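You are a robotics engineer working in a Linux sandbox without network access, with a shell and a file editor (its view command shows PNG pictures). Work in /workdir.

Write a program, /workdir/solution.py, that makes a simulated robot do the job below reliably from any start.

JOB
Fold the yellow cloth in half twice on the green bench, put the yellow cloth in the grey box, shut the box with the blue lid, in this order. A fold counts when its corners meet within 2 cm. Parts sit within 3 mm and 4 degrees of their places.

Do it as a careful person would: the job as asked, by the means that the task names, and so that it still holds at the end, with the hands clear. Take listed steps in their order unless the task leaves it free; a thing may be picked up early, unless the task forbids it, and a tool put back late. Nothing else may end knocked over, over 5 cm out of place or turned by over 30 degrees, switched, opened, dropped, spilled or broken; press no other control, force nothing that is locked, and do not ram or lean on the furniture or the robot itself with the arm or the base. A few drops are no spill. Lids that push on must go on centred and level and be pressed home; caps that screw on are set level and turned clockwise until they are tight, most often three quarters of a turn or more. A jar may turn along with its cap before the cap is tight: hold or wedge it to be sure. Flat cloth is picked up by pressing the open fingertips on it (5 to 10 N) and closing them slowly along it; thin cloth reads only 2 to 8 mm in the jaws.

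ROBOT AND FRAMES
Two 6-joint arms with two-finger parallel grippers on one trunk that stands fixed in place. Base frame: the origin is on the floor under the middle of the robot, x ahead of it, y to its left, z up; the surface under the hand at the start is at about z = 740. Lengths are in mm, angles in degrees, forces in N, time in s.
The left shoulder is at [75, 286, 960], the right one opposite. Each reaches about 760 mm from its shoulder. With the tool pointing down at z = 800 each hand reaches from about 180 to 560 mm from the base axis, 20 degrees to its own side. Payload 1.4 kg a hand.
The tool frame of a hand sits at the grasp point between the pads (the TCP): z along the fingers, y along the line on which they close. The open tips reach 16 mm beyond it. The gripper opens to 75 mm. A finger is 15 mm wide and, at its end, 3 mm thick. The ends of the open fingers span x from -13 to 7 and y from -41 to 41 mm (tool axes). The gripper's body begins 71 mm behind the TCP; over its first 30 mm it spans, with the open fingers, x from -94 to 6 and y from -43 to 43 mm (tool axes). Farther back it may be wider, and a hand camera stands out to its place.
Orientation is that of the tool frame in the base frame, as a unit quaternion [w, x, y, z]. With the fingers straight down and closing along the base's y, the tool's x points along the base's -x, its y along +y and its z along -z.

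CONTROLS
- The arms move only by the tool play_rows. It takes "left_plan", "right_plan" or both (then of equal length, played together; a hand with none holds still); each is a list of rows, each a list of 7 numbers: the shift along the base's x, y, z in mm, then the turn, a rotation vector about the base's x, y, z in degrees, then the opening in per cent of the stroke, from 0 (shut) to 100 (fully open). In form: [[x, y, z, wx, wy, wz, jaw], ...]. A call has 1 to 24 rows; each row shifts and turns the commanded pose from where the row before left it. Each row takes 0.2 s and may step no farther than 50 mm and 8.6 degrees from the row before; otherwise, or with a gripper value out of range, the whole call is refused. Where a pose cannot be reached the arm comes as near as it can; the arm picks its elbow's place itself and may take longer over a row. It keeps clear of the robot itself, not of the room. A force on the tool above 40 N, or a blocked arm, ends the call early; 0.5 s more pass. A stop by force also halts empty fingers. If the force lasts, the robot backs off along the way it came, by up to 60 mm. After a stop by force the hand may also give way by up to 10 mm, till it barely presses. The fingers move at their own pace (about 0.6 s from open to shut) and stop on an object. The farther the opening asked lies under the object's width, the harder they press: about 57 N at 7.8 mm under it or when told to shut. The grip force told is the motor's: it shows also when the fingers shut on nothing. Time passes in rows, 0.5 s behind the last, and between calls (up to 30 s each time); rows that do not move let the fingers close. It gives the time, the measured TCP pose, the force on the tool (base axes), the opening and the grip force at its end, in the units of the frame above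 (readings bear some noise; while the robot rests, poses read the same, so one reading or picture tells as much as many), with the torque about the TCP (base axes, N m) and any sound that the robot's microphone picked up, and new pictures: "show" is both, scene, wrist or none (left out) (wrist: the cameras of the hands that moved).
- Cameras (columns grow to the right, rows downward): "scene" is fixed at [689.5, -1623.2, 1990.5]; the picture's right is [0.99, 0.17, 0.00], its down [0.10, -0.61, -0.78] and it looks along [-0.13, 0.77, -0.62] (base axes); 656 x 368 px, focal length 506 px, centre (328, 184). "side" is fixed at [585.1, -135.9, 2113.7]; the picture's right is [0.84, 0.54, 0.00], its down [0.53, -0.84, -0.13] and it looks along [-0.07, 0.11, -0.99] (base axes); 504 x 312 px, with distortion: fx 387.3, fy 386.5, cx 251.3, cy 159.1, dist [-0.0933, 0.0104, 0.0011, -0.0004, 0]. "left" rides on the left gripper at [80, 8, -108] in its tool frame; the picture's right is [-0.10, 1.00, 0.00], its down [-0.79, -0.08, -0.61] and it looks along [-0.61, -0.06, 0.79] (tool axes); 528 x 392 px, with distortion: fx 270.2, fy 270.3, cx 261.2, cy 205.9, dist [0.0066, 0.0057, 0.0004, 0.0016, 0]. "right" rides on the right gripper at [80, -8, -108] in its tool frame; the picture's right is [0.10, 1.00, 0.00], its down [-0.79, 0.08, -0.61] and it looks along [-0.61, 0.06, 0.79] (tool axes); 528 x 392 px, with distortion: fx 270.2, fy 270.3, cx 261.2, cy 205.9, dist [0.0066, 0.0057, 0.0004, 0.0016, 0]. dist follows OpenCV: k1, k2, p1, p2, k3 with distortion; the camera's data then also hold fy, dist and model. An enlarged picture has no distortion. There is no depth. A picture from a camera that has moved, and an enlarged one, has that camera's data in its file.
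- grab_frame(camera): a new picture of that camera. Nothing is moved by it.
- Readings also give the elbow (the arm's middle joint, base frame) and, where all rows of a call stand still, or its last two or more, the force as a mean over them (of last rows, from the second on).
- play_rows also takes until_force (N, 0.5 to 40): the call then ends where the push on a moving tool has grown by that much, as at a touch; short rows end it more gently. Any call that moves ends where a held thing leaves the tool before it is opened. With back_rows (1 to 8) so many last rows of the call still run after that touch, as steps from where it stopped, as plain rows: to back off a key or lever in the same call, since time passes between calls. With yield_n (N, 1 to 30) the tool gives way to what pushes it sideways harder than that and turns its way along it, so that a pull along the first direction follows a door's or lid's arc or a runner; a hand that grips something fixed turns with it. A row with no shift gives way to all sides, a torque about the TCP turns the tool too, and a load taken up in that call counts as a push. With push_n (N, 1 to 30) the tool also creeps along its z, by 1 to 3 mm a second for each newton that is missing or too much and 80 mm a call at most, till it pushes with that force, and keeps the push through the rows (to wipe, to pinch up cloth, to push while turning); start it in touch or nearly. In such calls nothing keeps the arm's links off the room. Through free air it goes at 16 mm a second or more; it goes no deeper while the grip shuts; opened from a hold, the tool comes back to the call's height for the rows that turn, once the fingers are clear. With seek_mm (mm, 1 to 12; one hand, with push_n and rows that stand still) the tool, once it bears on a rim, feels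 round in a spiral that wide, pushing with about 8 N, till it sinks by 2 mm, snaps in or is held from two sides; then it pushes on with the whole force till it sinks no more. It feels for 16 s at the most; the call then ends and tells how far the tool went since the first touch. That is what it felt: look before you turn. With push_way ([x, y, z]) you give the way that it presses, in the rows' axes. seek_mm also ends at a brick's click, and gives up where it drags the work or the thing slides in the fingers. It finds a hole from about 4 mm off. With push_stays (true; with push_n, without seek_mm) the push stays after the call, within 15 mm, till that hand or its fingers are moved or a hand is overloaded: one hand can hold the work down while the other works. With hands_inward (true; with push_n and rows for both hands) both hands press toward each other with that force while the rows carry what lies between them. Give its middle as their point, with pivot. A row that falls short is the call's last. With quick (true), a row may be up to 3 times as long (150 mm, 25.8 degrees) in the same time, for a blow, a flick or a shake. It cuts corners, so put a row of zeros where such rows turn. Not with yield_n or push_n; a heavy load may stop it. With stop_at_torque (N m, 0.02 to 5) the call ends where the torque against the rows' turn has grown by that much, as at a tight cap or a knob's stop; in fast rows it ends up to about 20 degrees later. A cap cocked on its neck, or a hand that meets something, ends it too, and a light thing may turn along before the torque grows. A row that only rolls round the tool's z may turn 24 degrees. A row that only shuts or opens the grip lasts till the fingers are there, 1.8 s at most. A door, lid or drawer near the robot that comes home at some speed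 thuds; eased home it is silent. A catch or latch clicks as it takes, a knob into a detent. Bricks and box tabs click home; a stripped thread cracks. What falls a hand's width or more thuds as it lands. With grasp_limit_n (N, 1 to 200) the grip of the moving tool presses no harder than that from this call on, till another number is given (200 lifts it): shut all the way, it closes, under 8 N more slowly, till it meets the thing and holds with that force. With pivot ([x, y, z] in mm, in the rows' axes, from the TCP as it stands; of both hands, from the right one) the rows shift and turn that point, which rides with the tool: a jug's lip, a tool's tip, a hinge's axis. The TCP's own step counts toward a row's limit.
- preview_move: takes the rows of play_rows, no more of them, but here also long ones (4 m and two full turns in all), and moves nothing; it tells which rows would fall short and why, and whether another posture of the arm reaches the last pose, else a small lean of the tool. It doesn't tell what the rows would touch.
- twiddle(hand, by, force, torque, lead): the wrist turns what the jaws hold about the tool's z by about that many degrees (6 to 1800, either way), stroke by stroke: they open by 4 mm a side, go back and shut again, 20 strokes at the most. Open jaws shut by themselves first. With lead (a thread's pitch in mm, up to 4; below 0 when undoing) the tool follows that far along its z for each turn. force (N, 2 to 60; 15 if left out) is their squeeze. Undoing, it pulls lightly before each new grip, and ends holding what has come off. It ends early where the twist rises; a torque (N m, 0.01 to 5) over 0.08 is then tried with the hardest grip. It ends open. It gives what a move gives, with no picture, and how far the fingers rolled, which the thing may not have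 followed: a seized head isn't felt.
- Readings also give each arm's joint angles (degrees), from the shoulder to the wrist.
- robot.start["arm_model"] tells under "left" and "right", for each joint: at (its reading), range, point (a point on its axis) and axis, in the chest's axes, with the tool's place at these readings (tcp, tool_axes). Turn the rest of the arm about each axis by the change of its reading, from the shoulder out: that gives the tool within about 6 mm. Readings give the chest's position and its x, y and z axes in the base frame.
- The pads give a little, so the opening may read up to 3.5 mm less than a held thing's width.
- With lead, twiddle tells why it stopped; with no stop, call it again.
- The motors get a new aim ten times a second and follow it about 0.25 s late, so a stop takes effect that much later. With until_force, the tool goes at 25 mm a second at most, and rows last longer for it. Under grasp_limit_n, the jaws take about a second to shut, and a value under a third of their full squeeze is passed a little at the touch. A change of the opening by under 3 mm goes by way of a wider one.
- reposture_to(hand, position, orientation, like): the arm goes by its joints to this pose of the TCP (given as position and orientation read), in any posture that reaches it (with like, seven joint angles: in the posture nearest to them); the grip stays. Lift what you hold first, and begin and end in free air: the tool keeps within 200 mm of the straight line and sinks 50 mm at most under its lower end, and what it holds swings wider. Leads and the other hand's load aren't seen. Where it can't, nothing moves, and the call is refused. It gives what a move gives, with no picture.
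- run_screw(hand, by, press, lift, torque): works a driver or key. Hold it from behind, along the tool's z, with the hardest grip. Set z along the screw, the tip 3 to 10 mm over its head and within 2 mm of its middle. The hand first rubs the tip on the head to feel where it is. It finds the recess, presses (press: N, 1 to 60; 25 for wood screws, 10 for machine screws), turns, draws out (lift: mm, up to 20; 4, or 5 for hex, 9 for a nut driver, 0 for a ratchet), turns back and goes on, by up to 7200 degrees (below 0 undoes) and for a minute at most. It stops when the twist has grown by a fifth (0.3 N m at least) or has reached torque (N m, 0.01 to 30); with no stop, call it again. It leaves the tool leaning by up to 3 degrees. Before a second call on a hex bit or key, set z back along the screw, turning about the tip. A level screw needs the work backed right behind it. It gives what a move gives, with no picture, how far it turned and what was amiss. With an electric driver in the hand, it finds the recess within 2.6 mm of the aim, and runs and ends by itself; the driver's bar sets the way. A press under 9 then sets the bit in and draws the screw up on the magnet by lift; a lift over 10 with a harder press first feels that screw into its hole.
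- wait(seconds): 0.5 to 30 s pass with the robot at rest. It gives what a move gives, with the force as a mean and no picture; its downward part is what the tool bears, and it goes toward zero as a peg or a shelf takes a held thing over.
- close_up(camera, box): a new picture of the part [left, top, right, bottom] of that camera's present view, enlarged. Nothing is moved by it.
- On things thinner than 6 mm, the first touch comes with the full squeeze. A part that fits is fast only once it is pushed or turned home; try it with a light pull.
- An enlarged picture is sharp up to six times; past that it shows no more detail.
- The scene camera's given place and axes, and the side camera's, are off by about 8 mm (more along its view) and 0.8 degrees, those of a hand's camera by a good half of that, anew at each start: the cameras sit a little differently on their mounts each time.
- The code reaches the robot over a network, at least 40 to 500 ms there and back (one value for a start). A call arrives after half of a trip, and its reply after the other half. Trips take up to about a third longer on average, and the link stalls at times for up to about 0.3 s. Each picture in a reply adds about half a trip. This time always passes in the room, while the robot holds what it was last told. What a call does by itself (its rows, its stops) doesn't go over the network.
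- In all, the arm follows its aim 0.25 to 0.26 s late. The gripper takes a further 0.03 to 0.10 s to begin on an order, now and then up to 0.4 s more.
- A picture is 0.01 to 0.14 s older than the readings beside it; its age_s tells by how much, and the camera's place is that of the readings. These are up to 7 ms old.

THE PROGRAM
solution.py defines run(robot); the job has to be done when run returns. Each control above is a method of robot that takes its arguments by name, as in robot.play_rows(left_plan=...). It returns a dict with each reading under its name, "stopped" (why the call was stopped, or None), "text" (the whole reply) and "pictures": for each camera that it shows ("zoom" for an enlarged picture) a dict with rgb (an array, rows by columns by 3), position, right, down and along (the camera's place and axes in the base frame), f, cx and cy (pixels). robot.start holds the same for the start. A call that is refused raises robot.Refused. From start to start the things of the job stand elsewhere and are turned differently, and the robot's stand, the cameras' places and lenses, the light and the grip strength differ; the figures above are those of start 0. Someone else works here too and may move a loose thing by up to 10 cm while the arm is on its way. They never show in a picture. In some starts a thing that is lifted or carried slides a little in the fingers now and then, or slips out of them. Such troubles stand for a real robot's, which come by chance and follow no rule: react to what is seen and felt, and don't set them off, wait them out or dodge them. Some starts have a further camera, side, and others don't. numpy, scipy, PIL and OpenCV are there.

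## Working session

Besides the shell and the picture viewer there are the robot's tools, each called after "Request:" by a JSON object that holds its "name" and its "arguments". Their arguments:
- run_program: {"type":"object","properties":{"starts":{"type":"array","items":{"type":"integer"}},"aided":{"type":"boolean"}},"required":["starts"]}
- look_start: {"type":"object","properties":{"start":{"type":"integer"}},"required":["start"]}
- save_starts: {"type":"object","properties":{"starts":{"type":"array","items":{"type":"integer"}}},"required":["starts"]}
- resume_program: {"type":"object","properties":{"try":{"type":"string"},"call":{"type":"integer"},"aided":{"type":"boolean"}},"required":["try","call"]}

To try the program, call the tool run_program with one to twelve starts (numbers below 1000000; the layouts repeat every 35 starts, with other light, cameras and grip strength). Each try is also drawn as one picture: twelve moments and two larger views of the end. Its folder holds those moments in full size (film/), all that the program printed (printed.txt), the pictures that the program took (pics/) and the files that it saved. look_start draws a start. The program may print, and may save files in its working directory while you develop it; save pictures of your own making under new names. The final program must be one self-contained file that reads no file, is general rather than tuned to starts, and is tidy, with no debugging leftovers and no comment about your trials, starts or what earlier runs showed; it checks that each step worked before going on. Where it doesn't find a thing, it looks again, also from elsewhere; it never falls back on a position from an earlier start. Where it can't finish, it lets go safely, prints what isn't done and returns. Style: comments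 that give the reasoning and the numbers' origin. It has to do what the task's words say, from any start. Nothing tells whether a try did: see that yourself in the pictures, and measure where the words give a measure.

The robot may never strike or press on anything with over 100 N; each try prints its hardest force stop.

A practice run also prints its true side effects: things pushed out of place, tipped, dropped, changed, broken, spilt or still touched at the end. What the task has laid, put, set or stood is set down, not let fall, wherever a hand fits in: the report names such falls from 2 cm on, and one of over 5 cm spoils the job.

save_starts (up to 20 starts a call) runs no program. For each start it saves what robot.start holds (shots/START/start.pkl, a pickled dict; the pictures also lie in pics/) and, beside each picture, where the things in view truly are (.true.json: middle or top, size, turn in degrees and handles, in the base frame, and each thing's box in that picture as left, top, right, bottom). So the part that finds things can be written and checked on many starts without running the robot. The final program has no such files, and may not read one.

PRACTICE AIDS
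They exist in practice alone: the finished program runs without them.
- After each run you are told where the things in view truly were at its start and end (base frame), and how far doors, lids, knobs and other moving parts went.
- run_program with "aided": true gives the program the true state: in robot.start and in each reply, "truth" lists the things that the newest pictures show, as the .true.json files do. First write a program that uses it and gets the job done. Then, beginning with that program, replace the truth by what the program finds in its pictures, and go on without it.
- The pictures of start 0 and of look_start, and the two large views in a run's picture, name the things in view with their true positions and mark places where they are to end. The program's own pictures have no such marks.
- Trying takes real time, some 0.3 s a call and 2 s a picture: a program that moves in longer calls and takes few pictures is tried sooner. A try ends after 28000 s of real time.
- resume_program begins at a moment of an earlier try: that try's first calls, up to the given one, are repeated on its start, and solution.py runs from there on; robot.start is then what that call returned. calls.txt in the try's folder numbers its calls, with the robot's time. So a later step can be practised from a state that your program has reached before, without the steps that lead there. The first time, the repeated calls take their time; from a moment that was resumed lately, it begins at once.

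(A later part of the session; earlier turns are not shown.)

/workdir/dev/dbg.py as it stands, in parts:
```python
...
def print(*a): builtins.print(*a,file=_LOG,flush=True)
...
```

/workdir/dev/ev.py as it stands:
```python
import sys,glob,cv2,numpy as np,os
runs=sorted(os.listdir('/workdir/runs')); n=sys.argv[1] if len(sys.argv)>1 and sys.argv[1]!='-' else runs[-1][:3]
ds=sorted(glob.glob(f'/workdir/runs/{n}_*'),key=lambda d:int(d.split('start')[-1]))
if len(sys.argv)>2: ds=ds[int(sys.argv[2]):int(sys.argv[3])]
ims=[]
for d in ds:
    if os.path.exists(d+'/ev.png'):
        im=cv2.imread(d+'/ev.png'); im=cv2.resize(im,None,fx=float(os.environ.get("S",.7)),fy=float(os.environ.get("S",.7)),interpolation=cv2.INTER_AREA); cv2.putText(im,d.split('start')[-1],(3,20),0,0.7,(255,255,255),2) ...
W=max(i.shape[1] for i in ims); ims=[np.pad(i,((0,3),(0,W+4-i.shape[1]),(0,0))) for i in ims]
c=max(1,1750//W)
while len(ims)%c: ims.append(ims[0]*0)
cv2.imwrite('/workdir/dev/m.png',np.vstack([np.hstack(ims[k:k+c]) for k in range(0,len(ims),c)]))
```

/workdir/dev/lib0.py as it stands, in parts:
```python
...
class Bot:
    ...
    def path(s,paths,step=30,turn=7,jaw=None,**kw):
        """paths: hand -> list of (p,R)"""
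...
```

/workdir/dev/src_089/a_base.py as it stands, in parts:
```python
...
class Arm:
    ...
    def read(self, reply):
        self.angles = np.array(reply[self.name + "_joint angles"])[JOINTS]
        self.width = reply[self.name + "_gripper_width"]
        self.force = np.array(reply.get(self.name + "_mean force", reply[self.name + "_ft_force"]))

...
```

View /workdir/dev/m.png

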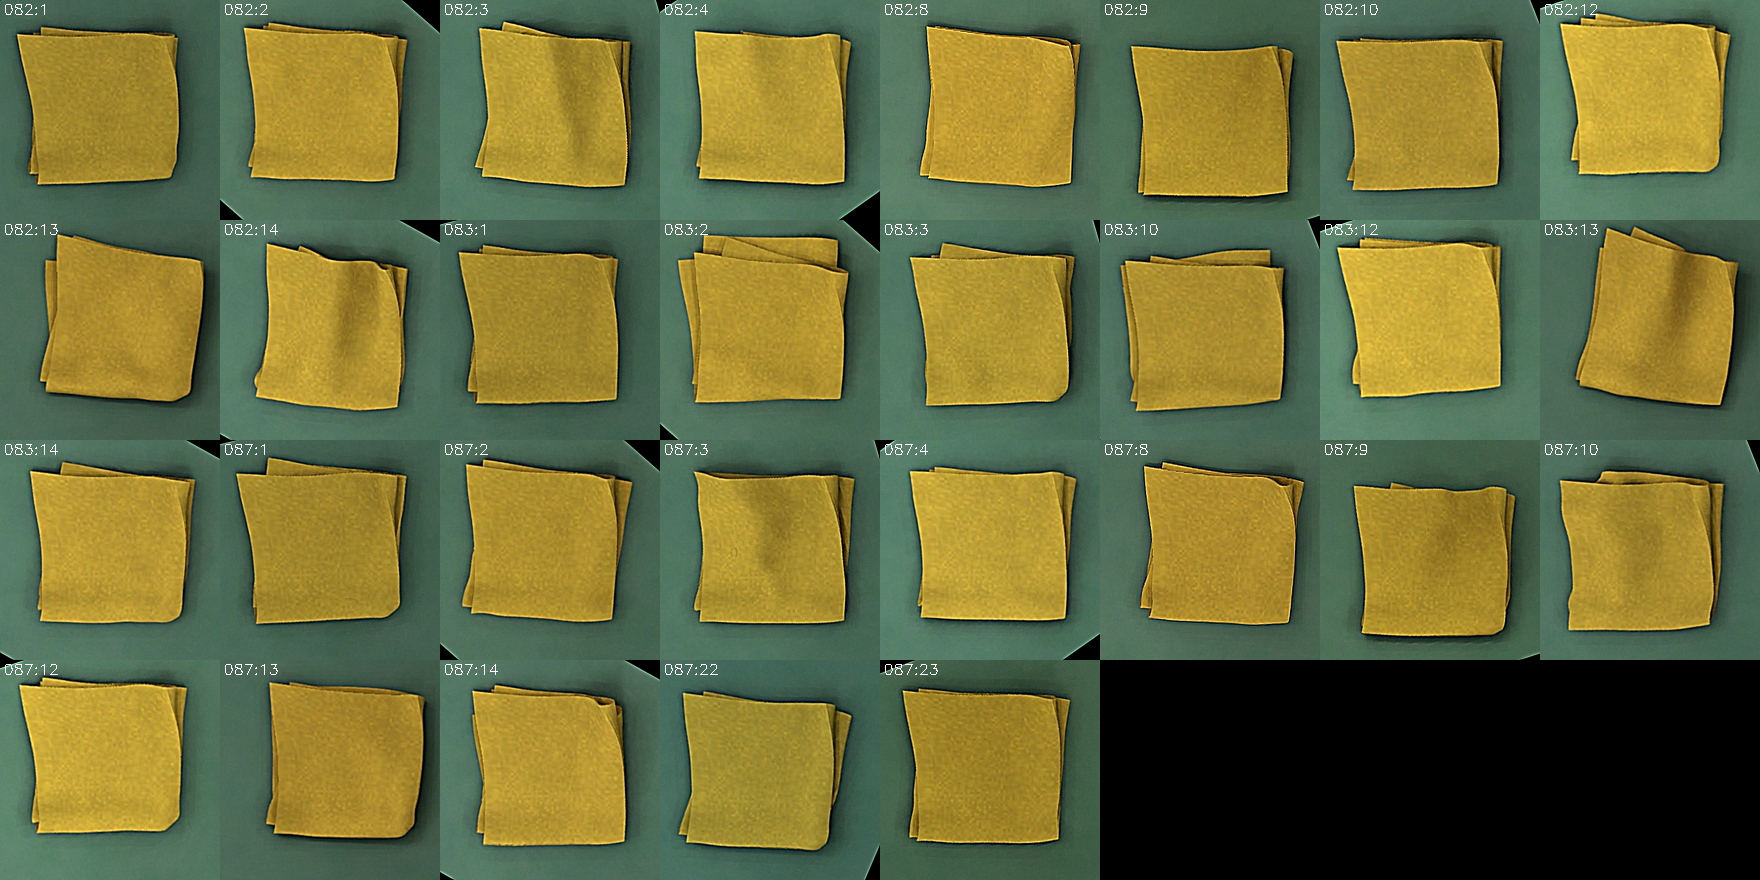

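```bash
cd /workdir && ls -l --time-style=+%H:%M -tr dev/*.py | awk '{print $6,$5,$7}' | sed 's/dev\///' | tr '\n' ';'; echo; cat dev/f2.py | head -120; echo ------; cat dev/t_flip.py
```

```text
16:24 1084 list.py;16:24 682 cams.py;16:27 2076 kin.py;16:29 1131 e_cal.py;16:33 4739 an_cal.py;16:35 4414 lib0.py;16:35 1984 e1.py;16:40 589 tips.py;16:43 2040 t_cal.py;16:47 2261 e2.py;16:50 297 e3.py;16:56 598 ex.py;16:56 166 e4.py;16:56 1259 f1a.py;17:00 752 e5.py;17:06 1743 e6.py;17:09 675 lay.py;17:14 678 t_k.py;17:16 384 e7.py;17:23 1433 e9.py;17:30 660 t_reach.py;17:31 7680 fold.py;17:31 4795 dbg.py;17:31 344 e8.py;17:34 26897 core.py;17:34 1785 t_sq.py;17:43 1222 t_plan.py;17:53 1021 e10.py;17:59 2324 e11.py;18:17 750 e12.py;18:29 1525 e13.py;18:39 2031 e14.py;18:44 815 t_flip.py;18:50 4924 e15.py;18:57 2439 e16.py;19:04 692 t_away.py;19:12 4975 e17.py;19:19 5115 e18.py;19:33 2785 e19.py;19:37 686 t_spat.py;19:41 3179 e20.py;19:47 2509 e21.py;19:47 422 t_x.py;19:51 306 r22.py;19:53 6119 e22.py;19:58 2645 e23.py;20:11 5776 e24.py;20:31 282 r25.py;20:34 1017 mont.py;20:41 8722 e25.py;20:59 453 boxes.py;21:00 3068 e27.py;21:00 11824 _ck.py;21:07 856 t1.py;21:10 21906 b_job_old.py;21:10 32323 a_base_old.py;21:10 352 off.py;21:34 404 t2.py;21:55 563 f2.py;22:05 1369 q1.py;23:52 1013 f3.py;00:39 564 om.py;00:40 1586 reg.py;00:41 946 om2.py;00:45 642 om3.py;00:46 1421 f1.py;01:12 331 f4.py;01:12 506 sm.py;02:32 869 ev.py;02:33 227 wrap.py;02:41 1739 e30.py;02:55 2818 e31.py;03:06 1643 e32.py;03:27 2828 e33.py;03:35 2567 e34.py;03:36 1736 off2.py;03:37 466 t_in.py;03:38 674 sm2.py;03:59 924 t_bow.py;04:59 1919 e35.py;05:08 1375 e36.py;05:20 588 t_shape.py;05:22 2384 e37.py;05:34 3821 e38.py;05:46 4569 e39.py;05:46 197 e.py;05:46 128 _p.py;
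def run(robot):
    global P
    rig=Rig(robot); begin(rig); V=VAR.get(which(robot),{}); P={**D,'stages':1,'diag':0,**V}; note('VAR',V)
    sheet=survey(rig); size=sheet.lengths.mean()
    fold_sheet(rig,sheet,size); sheet=inspect(rig,10.0)
    if sheet.lengths.min()>250: fold_sheet(rig,sheet,size); sheet=inspect(rig,10.0)
    ev_strip(rig,sheet)
    checkpoint(rig,'s1',sheet=(sheet.corners,sheet.bows),size=size)
    fold_strip(rig,sheet,size); sheet=inspect(rig,10.0); ev_packet(rig,sheet)
    checkpoint(rig,'s2',sheet=(sheet.corners,sheet.bows),size=size)
------
import pickle,types,sys
exec(open('/workdir/src/a_base.py').read()); exec(open('/workdir/src/b_job.py').read())
def note(*a): pass
st=pickle.load(open('/workdir/shots/0/start.pkl','rb'))
rig=Rig(types.SimpleNamespace(start=st)); print(rig.left.lengths, rig.left.shoulder, rig.left.base, rig.left.limits.tolist(), rig.left.wrist)
T=((26,26),(20,32),(32,20),(14,38),(38,14),(8,44),(44,8))
for th in (45,35,20,0):
  for name,lean,z in (('pick',3,741),('rel0',0,750),('rel-20',-20,750)):
    print('theta',th,name)
    for x in range(280,560,20):
        row=''
        for y in range(-160,121,20):
            ok=[i for i,t in enumerate(T) if all(a.reaches(*p,4.0) for a,p in pair(rig,np.array([x,y,z*1.]),th,110,t,lean).items())]
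            row+=str(ok[0]) if ok else '.'
        if row.strip('.'): print(' ',x,row)
```

```bash
cd /workdir && python3 - <<'E'
import glob,cv2,numpy as np,os
R=[]
for n in range(3,60):
    ds=sorted(glob.glob(f'/workdir/runs/{n:03d}_*'))
    if not ds: continue
    fs=sorted(glob.glob(ds[0]+'/film/*'))
    print(n,len(ds),len(fs),[l.strip()[4:].split('(')[0] for l in open(ds[0]+'/solution.py') if l.startswith('def ')][-9:] if os.path.exists(ds[0]+'/solution.py') else '')
E
```

```text
3 1 12 ['run']
4 2 12 ['rot', 'rotvec', 'ori', 'run']
5 1 12 ['rot', 'rotvec', 'ori', 'print', 'proj', 'zoom', 'save', 'corr', 'run']
6 1 12 ['zoom', 'keep', 'snap', 'show', 'dump', 'pinch', 'lay', 'park', 'run']
7 1 12 ['thing', 'zoom', 'keep', 'snap', 'show', 'dump', 'dump', 'trace', 'run']
8 1 12 ['snap', 'show', 'dump', 'dump', 'trace', 'pinch', 'lay', 'park', 'run']
9 1 12 ['dump', 'trace', 'checkpoint', 'begin', 'resume', 'pinch', 'park', 'fold', 'run']
10 1 12 ['dump', 'trace', 'checkpoint', 'begin', 'resume', 'pinch', 'park', 'test', 'run']
11 1 12 ['dump', 'trace', 'checkpoint', 'begin', 'resume', 'pinch', 'park', 'preview', 'run']
12 2 12 ['second_tilts', 'choose_strip_site', 'pinch', 'fold_grips', 'hang_and_lay', 'hover_look', 'overview', 'fold1', 'run']
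13 1 12 ['pinch', 'fold_grips', 'hang_and_lay', 'hover_look', 'overview', 'fold1', 'choose_packet_site', 'fold2', 'run']
14 1 12 ['pinch', 'fold_grips', 'hang_and_lay', 'hover_look', 'overview', 'fold1', 'choose_packet_site', 'fold2', 'run']
15 1 12 ['pinch', 'fold_grips', 'hang_and_lay', 'hover_look', 'overview', 'fold1', 'choose_packet_site', 'fold2', 'run']
16 1 12 ['pinch', 'fold_grips', 'hang_and_lay', 'hover_look', 'overview', 'fold1', 'choose_packet_site', 'fold2', 'run']
17 4 12 ['truth', 'begin', 'checkpoint', 'resume', 'draw', 'closeup', 'corner_views', 'box_view', 'underside']
18 1 12 ['checkpoint', 'resume', 'draw', 'closeup', 'corner_views', 'box_view', 'underside', 'tipzoom', 'run']
19 1 12 ['checkpoint', 'resume', 'draw', 'closeup', 'corner_views', 'box_view', 'underside', 'tipzoom', 'run']
20 1 12 ['checkpoint', 'resume', 'draw', 'closeup', 'corner_views', 'box_view', 'underside', 'tipzoom', 'run']
21 8 12 ['resume', 'draw', 'closeup', 'corner_views', 'box_view', 'underside', 'tipzoom', 'which', 'run']
22 8 12 ['resume', 'draw', 'closeup', 'corner_views', 'box_view', 'underside', 'tipzoom', 'which', 'run']
23 6 12 ['resume', 'draw', 'closeup', 'corner_views', 'box_view', 'underside', 'tipzoom', 'which', 'run']
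24 6 12 ['resume', 'draw', 'closeup', 'corner_views', 'box_view', 'underside', 'tipzoom', 'which', 'run']
25 8 12 ['resume', 'draw', 'closeup', 'corner_views', 'box_view', 'underside', 'tipzoom', 'which', 'run']
26 6 12 ['resume', 'draw', 'closeup', 'corner_views', 'box_view', 'underside', 'tipzoom', 'which', 'run']
27 8 12 ['box_view', 'underside', 'tipzoom', 'which', 'side_by_side', 'sweep', 'track', 'flip', 'run']
28 6 12 ['underside', 'tipzoom', 'which', 'side_by_side', 'sweep', 'track', 'flip', 'run', 'run']
29 1 12 ['corner_views', 'box_view', 'underside', 'tipzoom', 'which', 'side_by_side', 'sweep', 'run', 'run']
30 1 12 ['corner_views', 'box_view', 'underside', 'tipzoom', 'which', 'side_by_side', 'sweep', 'run', 'run']
31 6 12 ['corner_views', 'box_view', 'underside', 'tipzoom', 'which', 'fold1', 'fold2', 'run', 'run']
32 6 12 ['corner_views', 'box_view', 'underside', 'tipzoom', 'which', 'fold1', 'fold2', 'run', 'run']
33 6 12 ['tipzoom', 'which', 'side_by_side', 'sweep', 'track', 'frame', 'flip', 'run', 'run']
34 1 12 ['draw', 'closeup', 'corner_views', 'box_view', 'underside', 'tipzoom', 'which', 'run', 'run']
35 1 12 ['corner_views', 'box_view', 'underside', 'tipzoom', 'which', 'sweep', 'pack', 'run', 'run']
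36 1 12 ['corner_views', 'box_view', 'underside', 'tipzoom', 'which', 'blade', 'pack', 'run', 'run']
37 1 12 ['corner_views', 'box_view', 'underside', 'tipzoom', 'which', 'blade', 'pack', 'run', 'run']
38 1 12 ['corner_views', 'box_view', 'underside', 'tipzoom', 'which', 'blade', 'pack', 'run', 'run']
39 1 12 ['closeup', 'corner_views', 'box_view', 'underside', 'tipzoom', 'which', 'blade', 'run', 'run']
40 1 12 ['blade', 'upright', 'sweep', 'track', 'frame', 'flip', 'run', 'run', 'run']
41 6 12 ['which', 'blade', 'upright', 'sweep', 'track', 'frame', 'flip', 'run', 'run']
42 6 12 ['closeup', 'corner_views', 'box_view', 'underside', 'tipzoom', 'which', 'blade', 'run', 'run']
43 6 12 ['tipzoom', 'which', 'hands', 'sweep', 'free_end', 'flip', 'packet_views', 'run', 'run']
44 6 12 ['underside', 'tipzoom', 'which', 'fold1', 'edge_picture', 'fold2', 'packet_views', 'run', 'run']
45 1 12 ['which', 'fold1', 'edge_picture', 'wide', 'fold2', 'packet_views', 'run', 'run', 'run']
46 1 12 ['which', 'fold1', 'edge_picture', 'wide', 'fold2', 'packet_views', 'run', 'run', 'run']
47 6 12 ['tipzoom', 'which', 'fold1', 'edge_picture', 'wide', 'fold2', 'packet_views', 'run', 'run']
48 1 12 ['corner_views', 'box_view', 'underside', 'tipzoom', 'which', 'blade', 'pack', 'run', 'run']
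49 6 12 ['tipzoom', 'which', 'rect', 'ev_add', 'ev_strip', 'ev_packet', 'ev_box', 'run', 'run']
50 6 12 ['tipzoom', 'which', 'rect', 'ev_add', 'ev_strip', 'ev_packet', 'ev_box', 'run', 'run']
51 6 12 ['tipzoom', 'which', 'rect', 'ev_add', 'ev_strip', 'ev_packet', 'ev_box', 'run', 'run']
52 8 12 ['tipzoom', 'which', 'rect', 'ev_add', 'ev_strip', 'ev_packet', 'ev_box', 'run', 'run']
53 8 12 ['rect', 'ev_add', 'ev_strip', 'ev_packet', 'ev_box', 'hang', 'stage', 'run', 'run']
54 6 12 ['ev_strip', 'ev_packet', 'ev_box', 'hang', 'stage', 'squeeze', 'ez', 'run', 'run']
55 7 12 ['ev_packet', 'ev_box', 'hang', 'stage', 'ez', 'ev_packet', 'ev_box', 'run', 'run']
56 7 12 ['ez', 'ev_packet', 'ev_box', 'cz', 'ev_fin', 'ev_spike', 'run', 'rest', 'run']
57 12 12 ['ez', 'ev_packet', 'ev_box', 'cz', 'ev_fin', 'ev_spike', 'run', 'rest', 'run']
58 8 12 ['ev_packet', 'ev_box', 'cz', 'ev_fin', 'ev_spike', 'relays', 'run', 'rest', 'run']
59 12 12 ['ev_packet', 'ev_box', 'cz', 'ev_fin', 'ev_spike', 'relays', 'run', 'rest', 'run']
```

```bash
cd /workdir && ls runs/043_*/ | head -40; cat dev/e22.py; for n in 027 033 041 043; do ls runs/${n}_* -d | tr '\n' ' '; done
```

```text
runs/043_start12/:
calls.txt
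film
film.png
log.txt
pics
printed.txt
s1_44.ck
solution.py
z01_shut.png
z02_shut.png
z03_lift_l.png
z04_lift_r.png
z05_inspect_l.png
z06_inspect_r.png
z07_Yspine_r.png
z08_Yraised_l.png
z09_Yshut_l.png
z10_Yup_l.png

runs/043_start13/:
calls.txt
film
film.png
log.txt
pics
printed.txt
solution.py
z01_shut.png
z02_shut.png
z03_lift_l.png
z04_lift_r.png

runs/043_start14/:
calls.txt
film
film.png
log.txt
pics
printed.txt
def blade(edge, yaw, lean, opening, roll, tilt=8):
    rot=turn(-lean*heading(yaw+90))@hand_axes(yaw+roll,tilt)
    n=np.cos(np.radians(lean))*heading(yaw)+np.sin(np.radians(lean))*UP
    return edge+n*opening/2, rot

def upright(arm, tip, angle, tilt, lean):
    return tip, turn(-lean*heading(angle+90))@hand_axes(angle-90*arm.side,tilt)

def sweep(rig, arm, pin, way, opening, force, gap=8):
    tip,rot=pin; extra=np.zeros(3)
    def go(jaws): rig.play({arm:[arm.order(tip+extra-way*j/2,rot,-force*UP) for j in jaws]},jaws)
    go(list(np.linspace(opening,gap,5)[1:]))
    for _ in range(2):
        lag=(tip-way*gap/2-arm.tip())*[1,1,0]
        note('  step',arm.width,'lag',lag@way,lag@np.cross(UP,way),'z',arm.tip()[2]-rig.bench,'F',arm.force)
        if np.linalg.norm(lag)<2.5: break
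        extra=extra+0.9*lag; go([gap,gap])
    go([gap/2,0,0,0])
    note('  swept',arm.name,'w',arm.width,'lag',(tip-arm.tip())@way,'z',arm.tip()[2]-rig.bench)
    arm.trim=np.zeros(6)

def track(views, sheet, end, bench, shift):
    pivot=sheet.on_edge(end); points=np.vstack([v.on_level(v.cloth_border(3),bench+2) for v in views])
    def local(x,p): return (p-pivot-np.r_[x[:2],0])@turn(UP*x[2])+pivot
    x=np.r_[shift[:2],0]
    for gate in (40,20,10):
        p=local(x,points); off=outline_miss(p[:,:2],sheet.corners[:,:2],sheet.bows)[0]
        near=points[((pivot-p)@sheet.normals[end]<75)&(np.abs(off)<gate)]
        x=fit([(lambda x:outline_miss(local(x,near)[:,:2],sheet.corners[:,:2],sheet.bows)[0],np.arange(3))],np.r_[shift[:2],0],[30,30,10],[gate/2,gate/4,gate/5],x)
    note('track',x,shift,len(near))
    return Sheet((sheet.corners-pivot)@turn(UP*x[2]).T+pivot+np.r_[x[:2],0],sheet.bows)

def frame(sheet, loose):
    k=sheet.facing(loose); way=unit(sheet.edges[k]); ends=[sheet.corners[k],sheet.corners[(k+1)%4]]
    if way[0]<0: way,ends=-way,ends[::-1]
    return way,-sheet.normals[k],ends

def flip(rig, sheet, loose):
    bite,opening,inset=P['bite'],P['opening'],P['inset']
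    way,inward,(near,far)=frame(sheet,loose); angle=bearing(way)
    sa,oa=rig.arms; SL=P['slean']
    pin=upright(oa,near+bite*way+inset*inward+UP,angle,P['tilt'],P['lean'])
    s=sheet.facing(-loose); rim=min((sheet.on_edge(s,t) for t in np.linspace(0,1,61)),key=lambda p:abs((p-near)@way-P['sbite']))
    hold=rim-P['deep']*inward+UP*(3*np.sin(np.radians(SL))+1)
    note('flip',near,far,angle,'width',(rim-near)@inward)
    grips={oa:(pin[0]-way*opening/2,pin[1]),sa:blade(rim+16*inward+3*UP,angle-90,SL,32,-90)}
    rig.travel(raised(grips,70),32)
    rig.move([shifted(grips,25*UP)],80); rig.move([shifted(grips,9*UP)],50); rig.settle(shifted(grips,9*UP))
    rig.hold([oa],[opening]*2)
    rig.press({oa:grips[oa]},P['force']); show(rig,'press',[oa],grips)
    rig.press({sa:grips[sa]},2); dz=sa.tip()[2]-grips[sa][0][2]; note('dz',dz,sa.force); hold=hold+dz*UP
    rig.move([{sa:blade(hold+(P['deep']+12)*inward,angle-90,SL,32,-90)},{sa:blade(hold,angle-90,SL,32,-90)}],40); show(rig,'in',[sa],{sa:blade(hold,angle-90,SL,32,-90)})
    jaws=[24,16,8,0,0,0]
    rig.play({sa:[sa.order(*blade(hold,angle-90,SL,j,-90)) for j in jaws]},jaws); note('spine w',sa.width); tipzoom(rig,sa,'Yspine',130)
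    sa.trim=np.zeros(6)
    span=P['span']
    def both(point,angle,lean,roll,up=0):
        return {oa:upright(oa,point,angle,P['tilt'],lean),sa:blade(point+span*heading(angle+90)+up*UP+(P['sbite']-bite)*np.sin(np.radians(-roll))*heading(angle),angle-90,SL,0,roll)}
    f,h=P['up']; top=pin[0]+f*way+h*UP+math.sqrt((span-P['slack'])**2-f*f-h*h)*inward
    rig.move([{sa:blade(hold+(top-hold)*[.3,.3,.55],angle-90,SL,0,-80)},{sa:blade(top,angle-90,SL,0,-55)}],50)
    tipzoom(rig,oa,'Yraised',90)
    sweep(rig,oa,pin,way,opening,P['force2']); tipzoom(rig,oa,'Yshut',90)
    rig.move([{oa:pin}],80)
    radius=(far-near)@way/2-bite; drag=P['drag']
    carry(rig,[both(pin[0]+25*way+60*UP,angle,0,-45)],50)
    tipzoom(rig,oa,'Yup',130)
    carry(rig,[both(pin[0]+(25-drag)*way+70*UP,angle,0,-40)],50)
    carry(rig,[both(pin[0]+(radius-15-drag)*way+(radius-5)*UP,angle,0,-10),both(pin[0]+(radius+15-drag)*way+(radius-10)*UP,angle,0,10)],60)
    views=[rig.look(a) for a in rig.arms]
    moved=track(views,sheet,sheet.facing(way),rig.bench,-drag*way)
    way,inward,(near,far)=frame(moved,loose); angle=bearing(way)
    end=far-(bite+P['short'])*way+(inset-P['out'])*inward
    lean=next(l for l in range(-20,45,5) if oa.reaches(*upright(oa,end+P['high']*UP+12*way,angle,P['tilt'],l),4)); note('release',end,lean)
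    path=[both(end-back*way+h*UP,angle,lean,roll,2) for back,h,roll in ((55,75,45),(20,35,75),(0,P['high'],90))]
    carry(rig,path,50); rig.settle(path[-1])
    tipzoom(rig,oa,'Ylaid',90)
    jaws=[6,14,24,34,34]
    rig.play({oa:[oa.order(*eased(shifted(path[-1],way*j/2))[oa]) for j in jaws]},jaws)
    e=shifted({oa:path[-1][oa]},way*(17+P['iron']))
    rig.move([eased(e),raised(e,70)],50)
    tip=path[-1][sa][0]; jaws=[6,12,18,18]
    rig.play({sa:[sa.order(*blade(tip,angle-90,SL,j,90)) for j in jaws]},jaws)
    tip,rot=blade(tip,angle-90,SL,18,90)
    rig.move([{sa:(tip+25*inward+8*UP,rot)},{sa:(tip+35*inward+70*UP,rot)}],50)
    rig.places['cloth']=moved.middle+75*way
    rig.way=way
    return way

D=dict(bite=20,opening=28,force=6,force2=4,lean=2,tilt=12,high=12,iron=10,span=127,slack=3,inset=16,up=(35,55),short=0,out=2,slean=48,sbite=18,deep=14,drag=80)
VAR={1:{},2:{},12:dict(bite=24,opening=32),13:dict(bite=24,opening=32),14:dict(up=(50,65)),15:dict(up=(50,65),bite=17,opening=26)}
def run(robot):
    global strip_site,P
    rig=Rig(robot); begin(rig); L,R=rig.arms
    P={**D,**VAR.get(which(robot),{})}; note('VAR',VAR.get(which(robot)))
    strip_site=lambda rig,size:(np.array([475.,-15,rig.bench]),-45)
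    sheet=survey(rig); size=sheet.lengths.mean()
    loose=fold_cloth(rig,sheet,FIRST,AHEAD,size)
    sheet=inspect(rig,10.0)
    checkpoint(rig,'s1',sheet=(sheet.corners,sheet.bows),loose=loose,size=size)
    loose=flip(rig,sheet,loose)
    sheet=inspect(rig,10.0); corner_views(rig,sheet,2,loose)
    checkpoint(rig,'s2',sheet=(sheet.corners,sheet.bows),loose=loose,size=size)
runs/027_start1 runs/027_start12 runs/027_start13 runs/027_start14 runs/027_start15 runs/027_start2 runs/027_start20 runs/027_start24 runs/033_start1 runs/033_start12 runs/033_start13 runs/033_start14 runs/033_start15 runs/033_start2 runs/041_start1 runs/041_start12 runs/041_start13 runs/041_start14 runs/041_start15 runs/041_start2 runs/043_start12 runs/043_start13 runs/043_start14 runs/043_start15 runs/043_start2 runs/043_start3 
```

```bash
cd /workdir && python3 - <<'E'
import glob,cv2,numpy as np,os
R=[]
for n in ('027','028','033','040','041','043'):
    for d in sorted(glob.glob(f'/workdir/runs/{n}_*'),key=lambda d:int(d.split('start')[-1])):
        fs=sorted(glob.glob(d+'/z*Xpacket*'))
        if fs:
            o=cv2.imread(fs[-1]); o=cv2.resize(o,(220,220),interpolation=cv2.INTER_AREA); cv2.putText(o,n+':'+d.split('start')[-1],(3,14),0,.5,(255,255,255),1); R.append(o)
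        else: print(n,d.split('start')[-1],open(d+'/log.txt').read().strip().split('\n')[-1][:120], '|', open(d+'/printed.txt').read().strip().split('\n')[-1][:80])
while len(R)%7: R.append(R[0]*0)
cv2.imwrite('/workdir/dev/m.png',np.vstack([np.hstack(R[k:k+7]) for k in range(0,len(R),7)]))
E
```

```text
027 1 STOPPED 52.9 ["right hand short: row 23 (row 23: the arm would meet the robot's body; short by 8.0 mm and 3.0 degrees)"] | <run_path>.Trouble: a move was cut short
027 2 STOPPED 50.9 ["right hand short: row 22 (row 22: the arm would meet the robot's body; short by 8.0 mm and 3.0 degrees)"] | <run_path>.Trouble: a move was cut short
027 12 STOPPED 53.7 ["right hand short: row 22 (row 22: the arm would meet the robot's body; short by 7.0 mm and 1.0 degrees)"] | <run_path>.Trouble: a move was cut short
027 13 STOPPED 59.7 ["right hand short: row 24 (row 24: the arm would meet the robot's body; short by 5.0 mm and 2.0 degrees)"] | <run_path>.Trouble: a move was cut short
027 14 STOPPED 53.9 ["right hand short: row 23 (row 23: the arm would meet the robot's body; short by 7.0 mm and 3.0 degrees)"] | <run_path>.Trouble: a move was cut short
027 15 STOPPED 63.2 ["right hand short: row 22 (row 22: the arm would meet the robot's body; short by 9.0 mm and 1.0 degrees)"] | <run_path>.Trouble: a move was cut short
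027 20 STOPPED 64.8 ["right hand short: row 22 (row 22: the arm would meet the robot's body; short by 7.0 mm and 1.0 degrees)"] | <run_path>.Trouble: a move was cut short
027 24 STOPPED 73.1 ["right hand short: row 24 (row 24: the arm would meet the robot's body; short by 5.0 mm and 2.0 degrees)"] | <run_path>.Trouble: a move was cut short
028 1 TROUBLE the right hand cannot reach [507. -34. 749.] | 
028 2 TROUBLE the right hand cannot reach [515. -34. 751.] | 
028 12 TROUBLE the cloth slipped out of the fingers | 
028 13 TROUBLE the right hand cannot reach [514. -52. 750.] | 
028 14 TROUBLE the right hand cannot reach [522. -29. 750.] | 
028 15 TROUBLE the left hand cannot reach [499.  74. 750.] | 
033 2 TROUBLE the cloth slipped out of the fingers | 
040 2 TROUBLE crash Trouble('a move was cut short') ['run:1364', 'flip:1305', 'move:571'] | 
041 1 TROUBLE crash Trouble('a move was cut short') ['run:1356', 'flip:1308', 'move:571'] | 
041 12 TROUBLE crash Trouble('a move was cut short') ['run:1356', 'flip:1308', 'move:571'] | 
041 15 TROUBLE crash Trouble('a move was cut short') ['run:1356', 'flip:1308', 'move:571'] | 
043 2 TROUBLE crash Trouble('a move was cut short') ['run:1352', 'flip:1297', 'move:571'] | 
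043 3 TROUBLE crash Trouble('a move was cut short') ['run:1352', 'flip:1304', 'carry:870', 'move:571'] | 
043 12 TROUBLE crash Trouble('a move was cut short') ['run:1352', 'flip:1304', 'carry:870', 'move:571'] | 
043 13 TROUBLE crash Trouble('a move was cut short') ['run:1349', 'fold_cloth:915', 'carry:870', 'move:571'] | 
043 14 TROUBLE crash Trouble('a move was cut short') ['run:1349', 'fold_cloth:915', 'carry:870', 'move:571'] | 
043 15 TROUBLE crash Trouble('a move was cut short') ['run:1352', 'flip:1304', 'carry:870', 'move:571'] | 
```

View /workdir/dev/m.png

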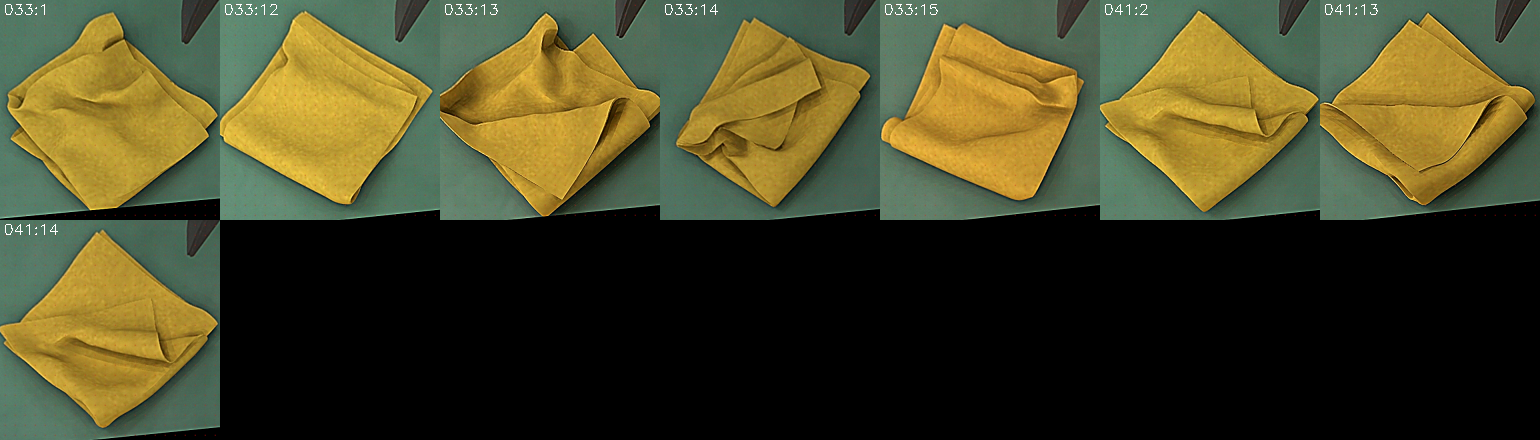

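```bash
cd /workdir && S=.55 X=1900 python3 dev/ev.py 082 0 7; python3 -c "
import cv2; print(cv2.imread('/workdir/dev/m.png').shape)"
```

```text
(1176, 1529, 3)
```

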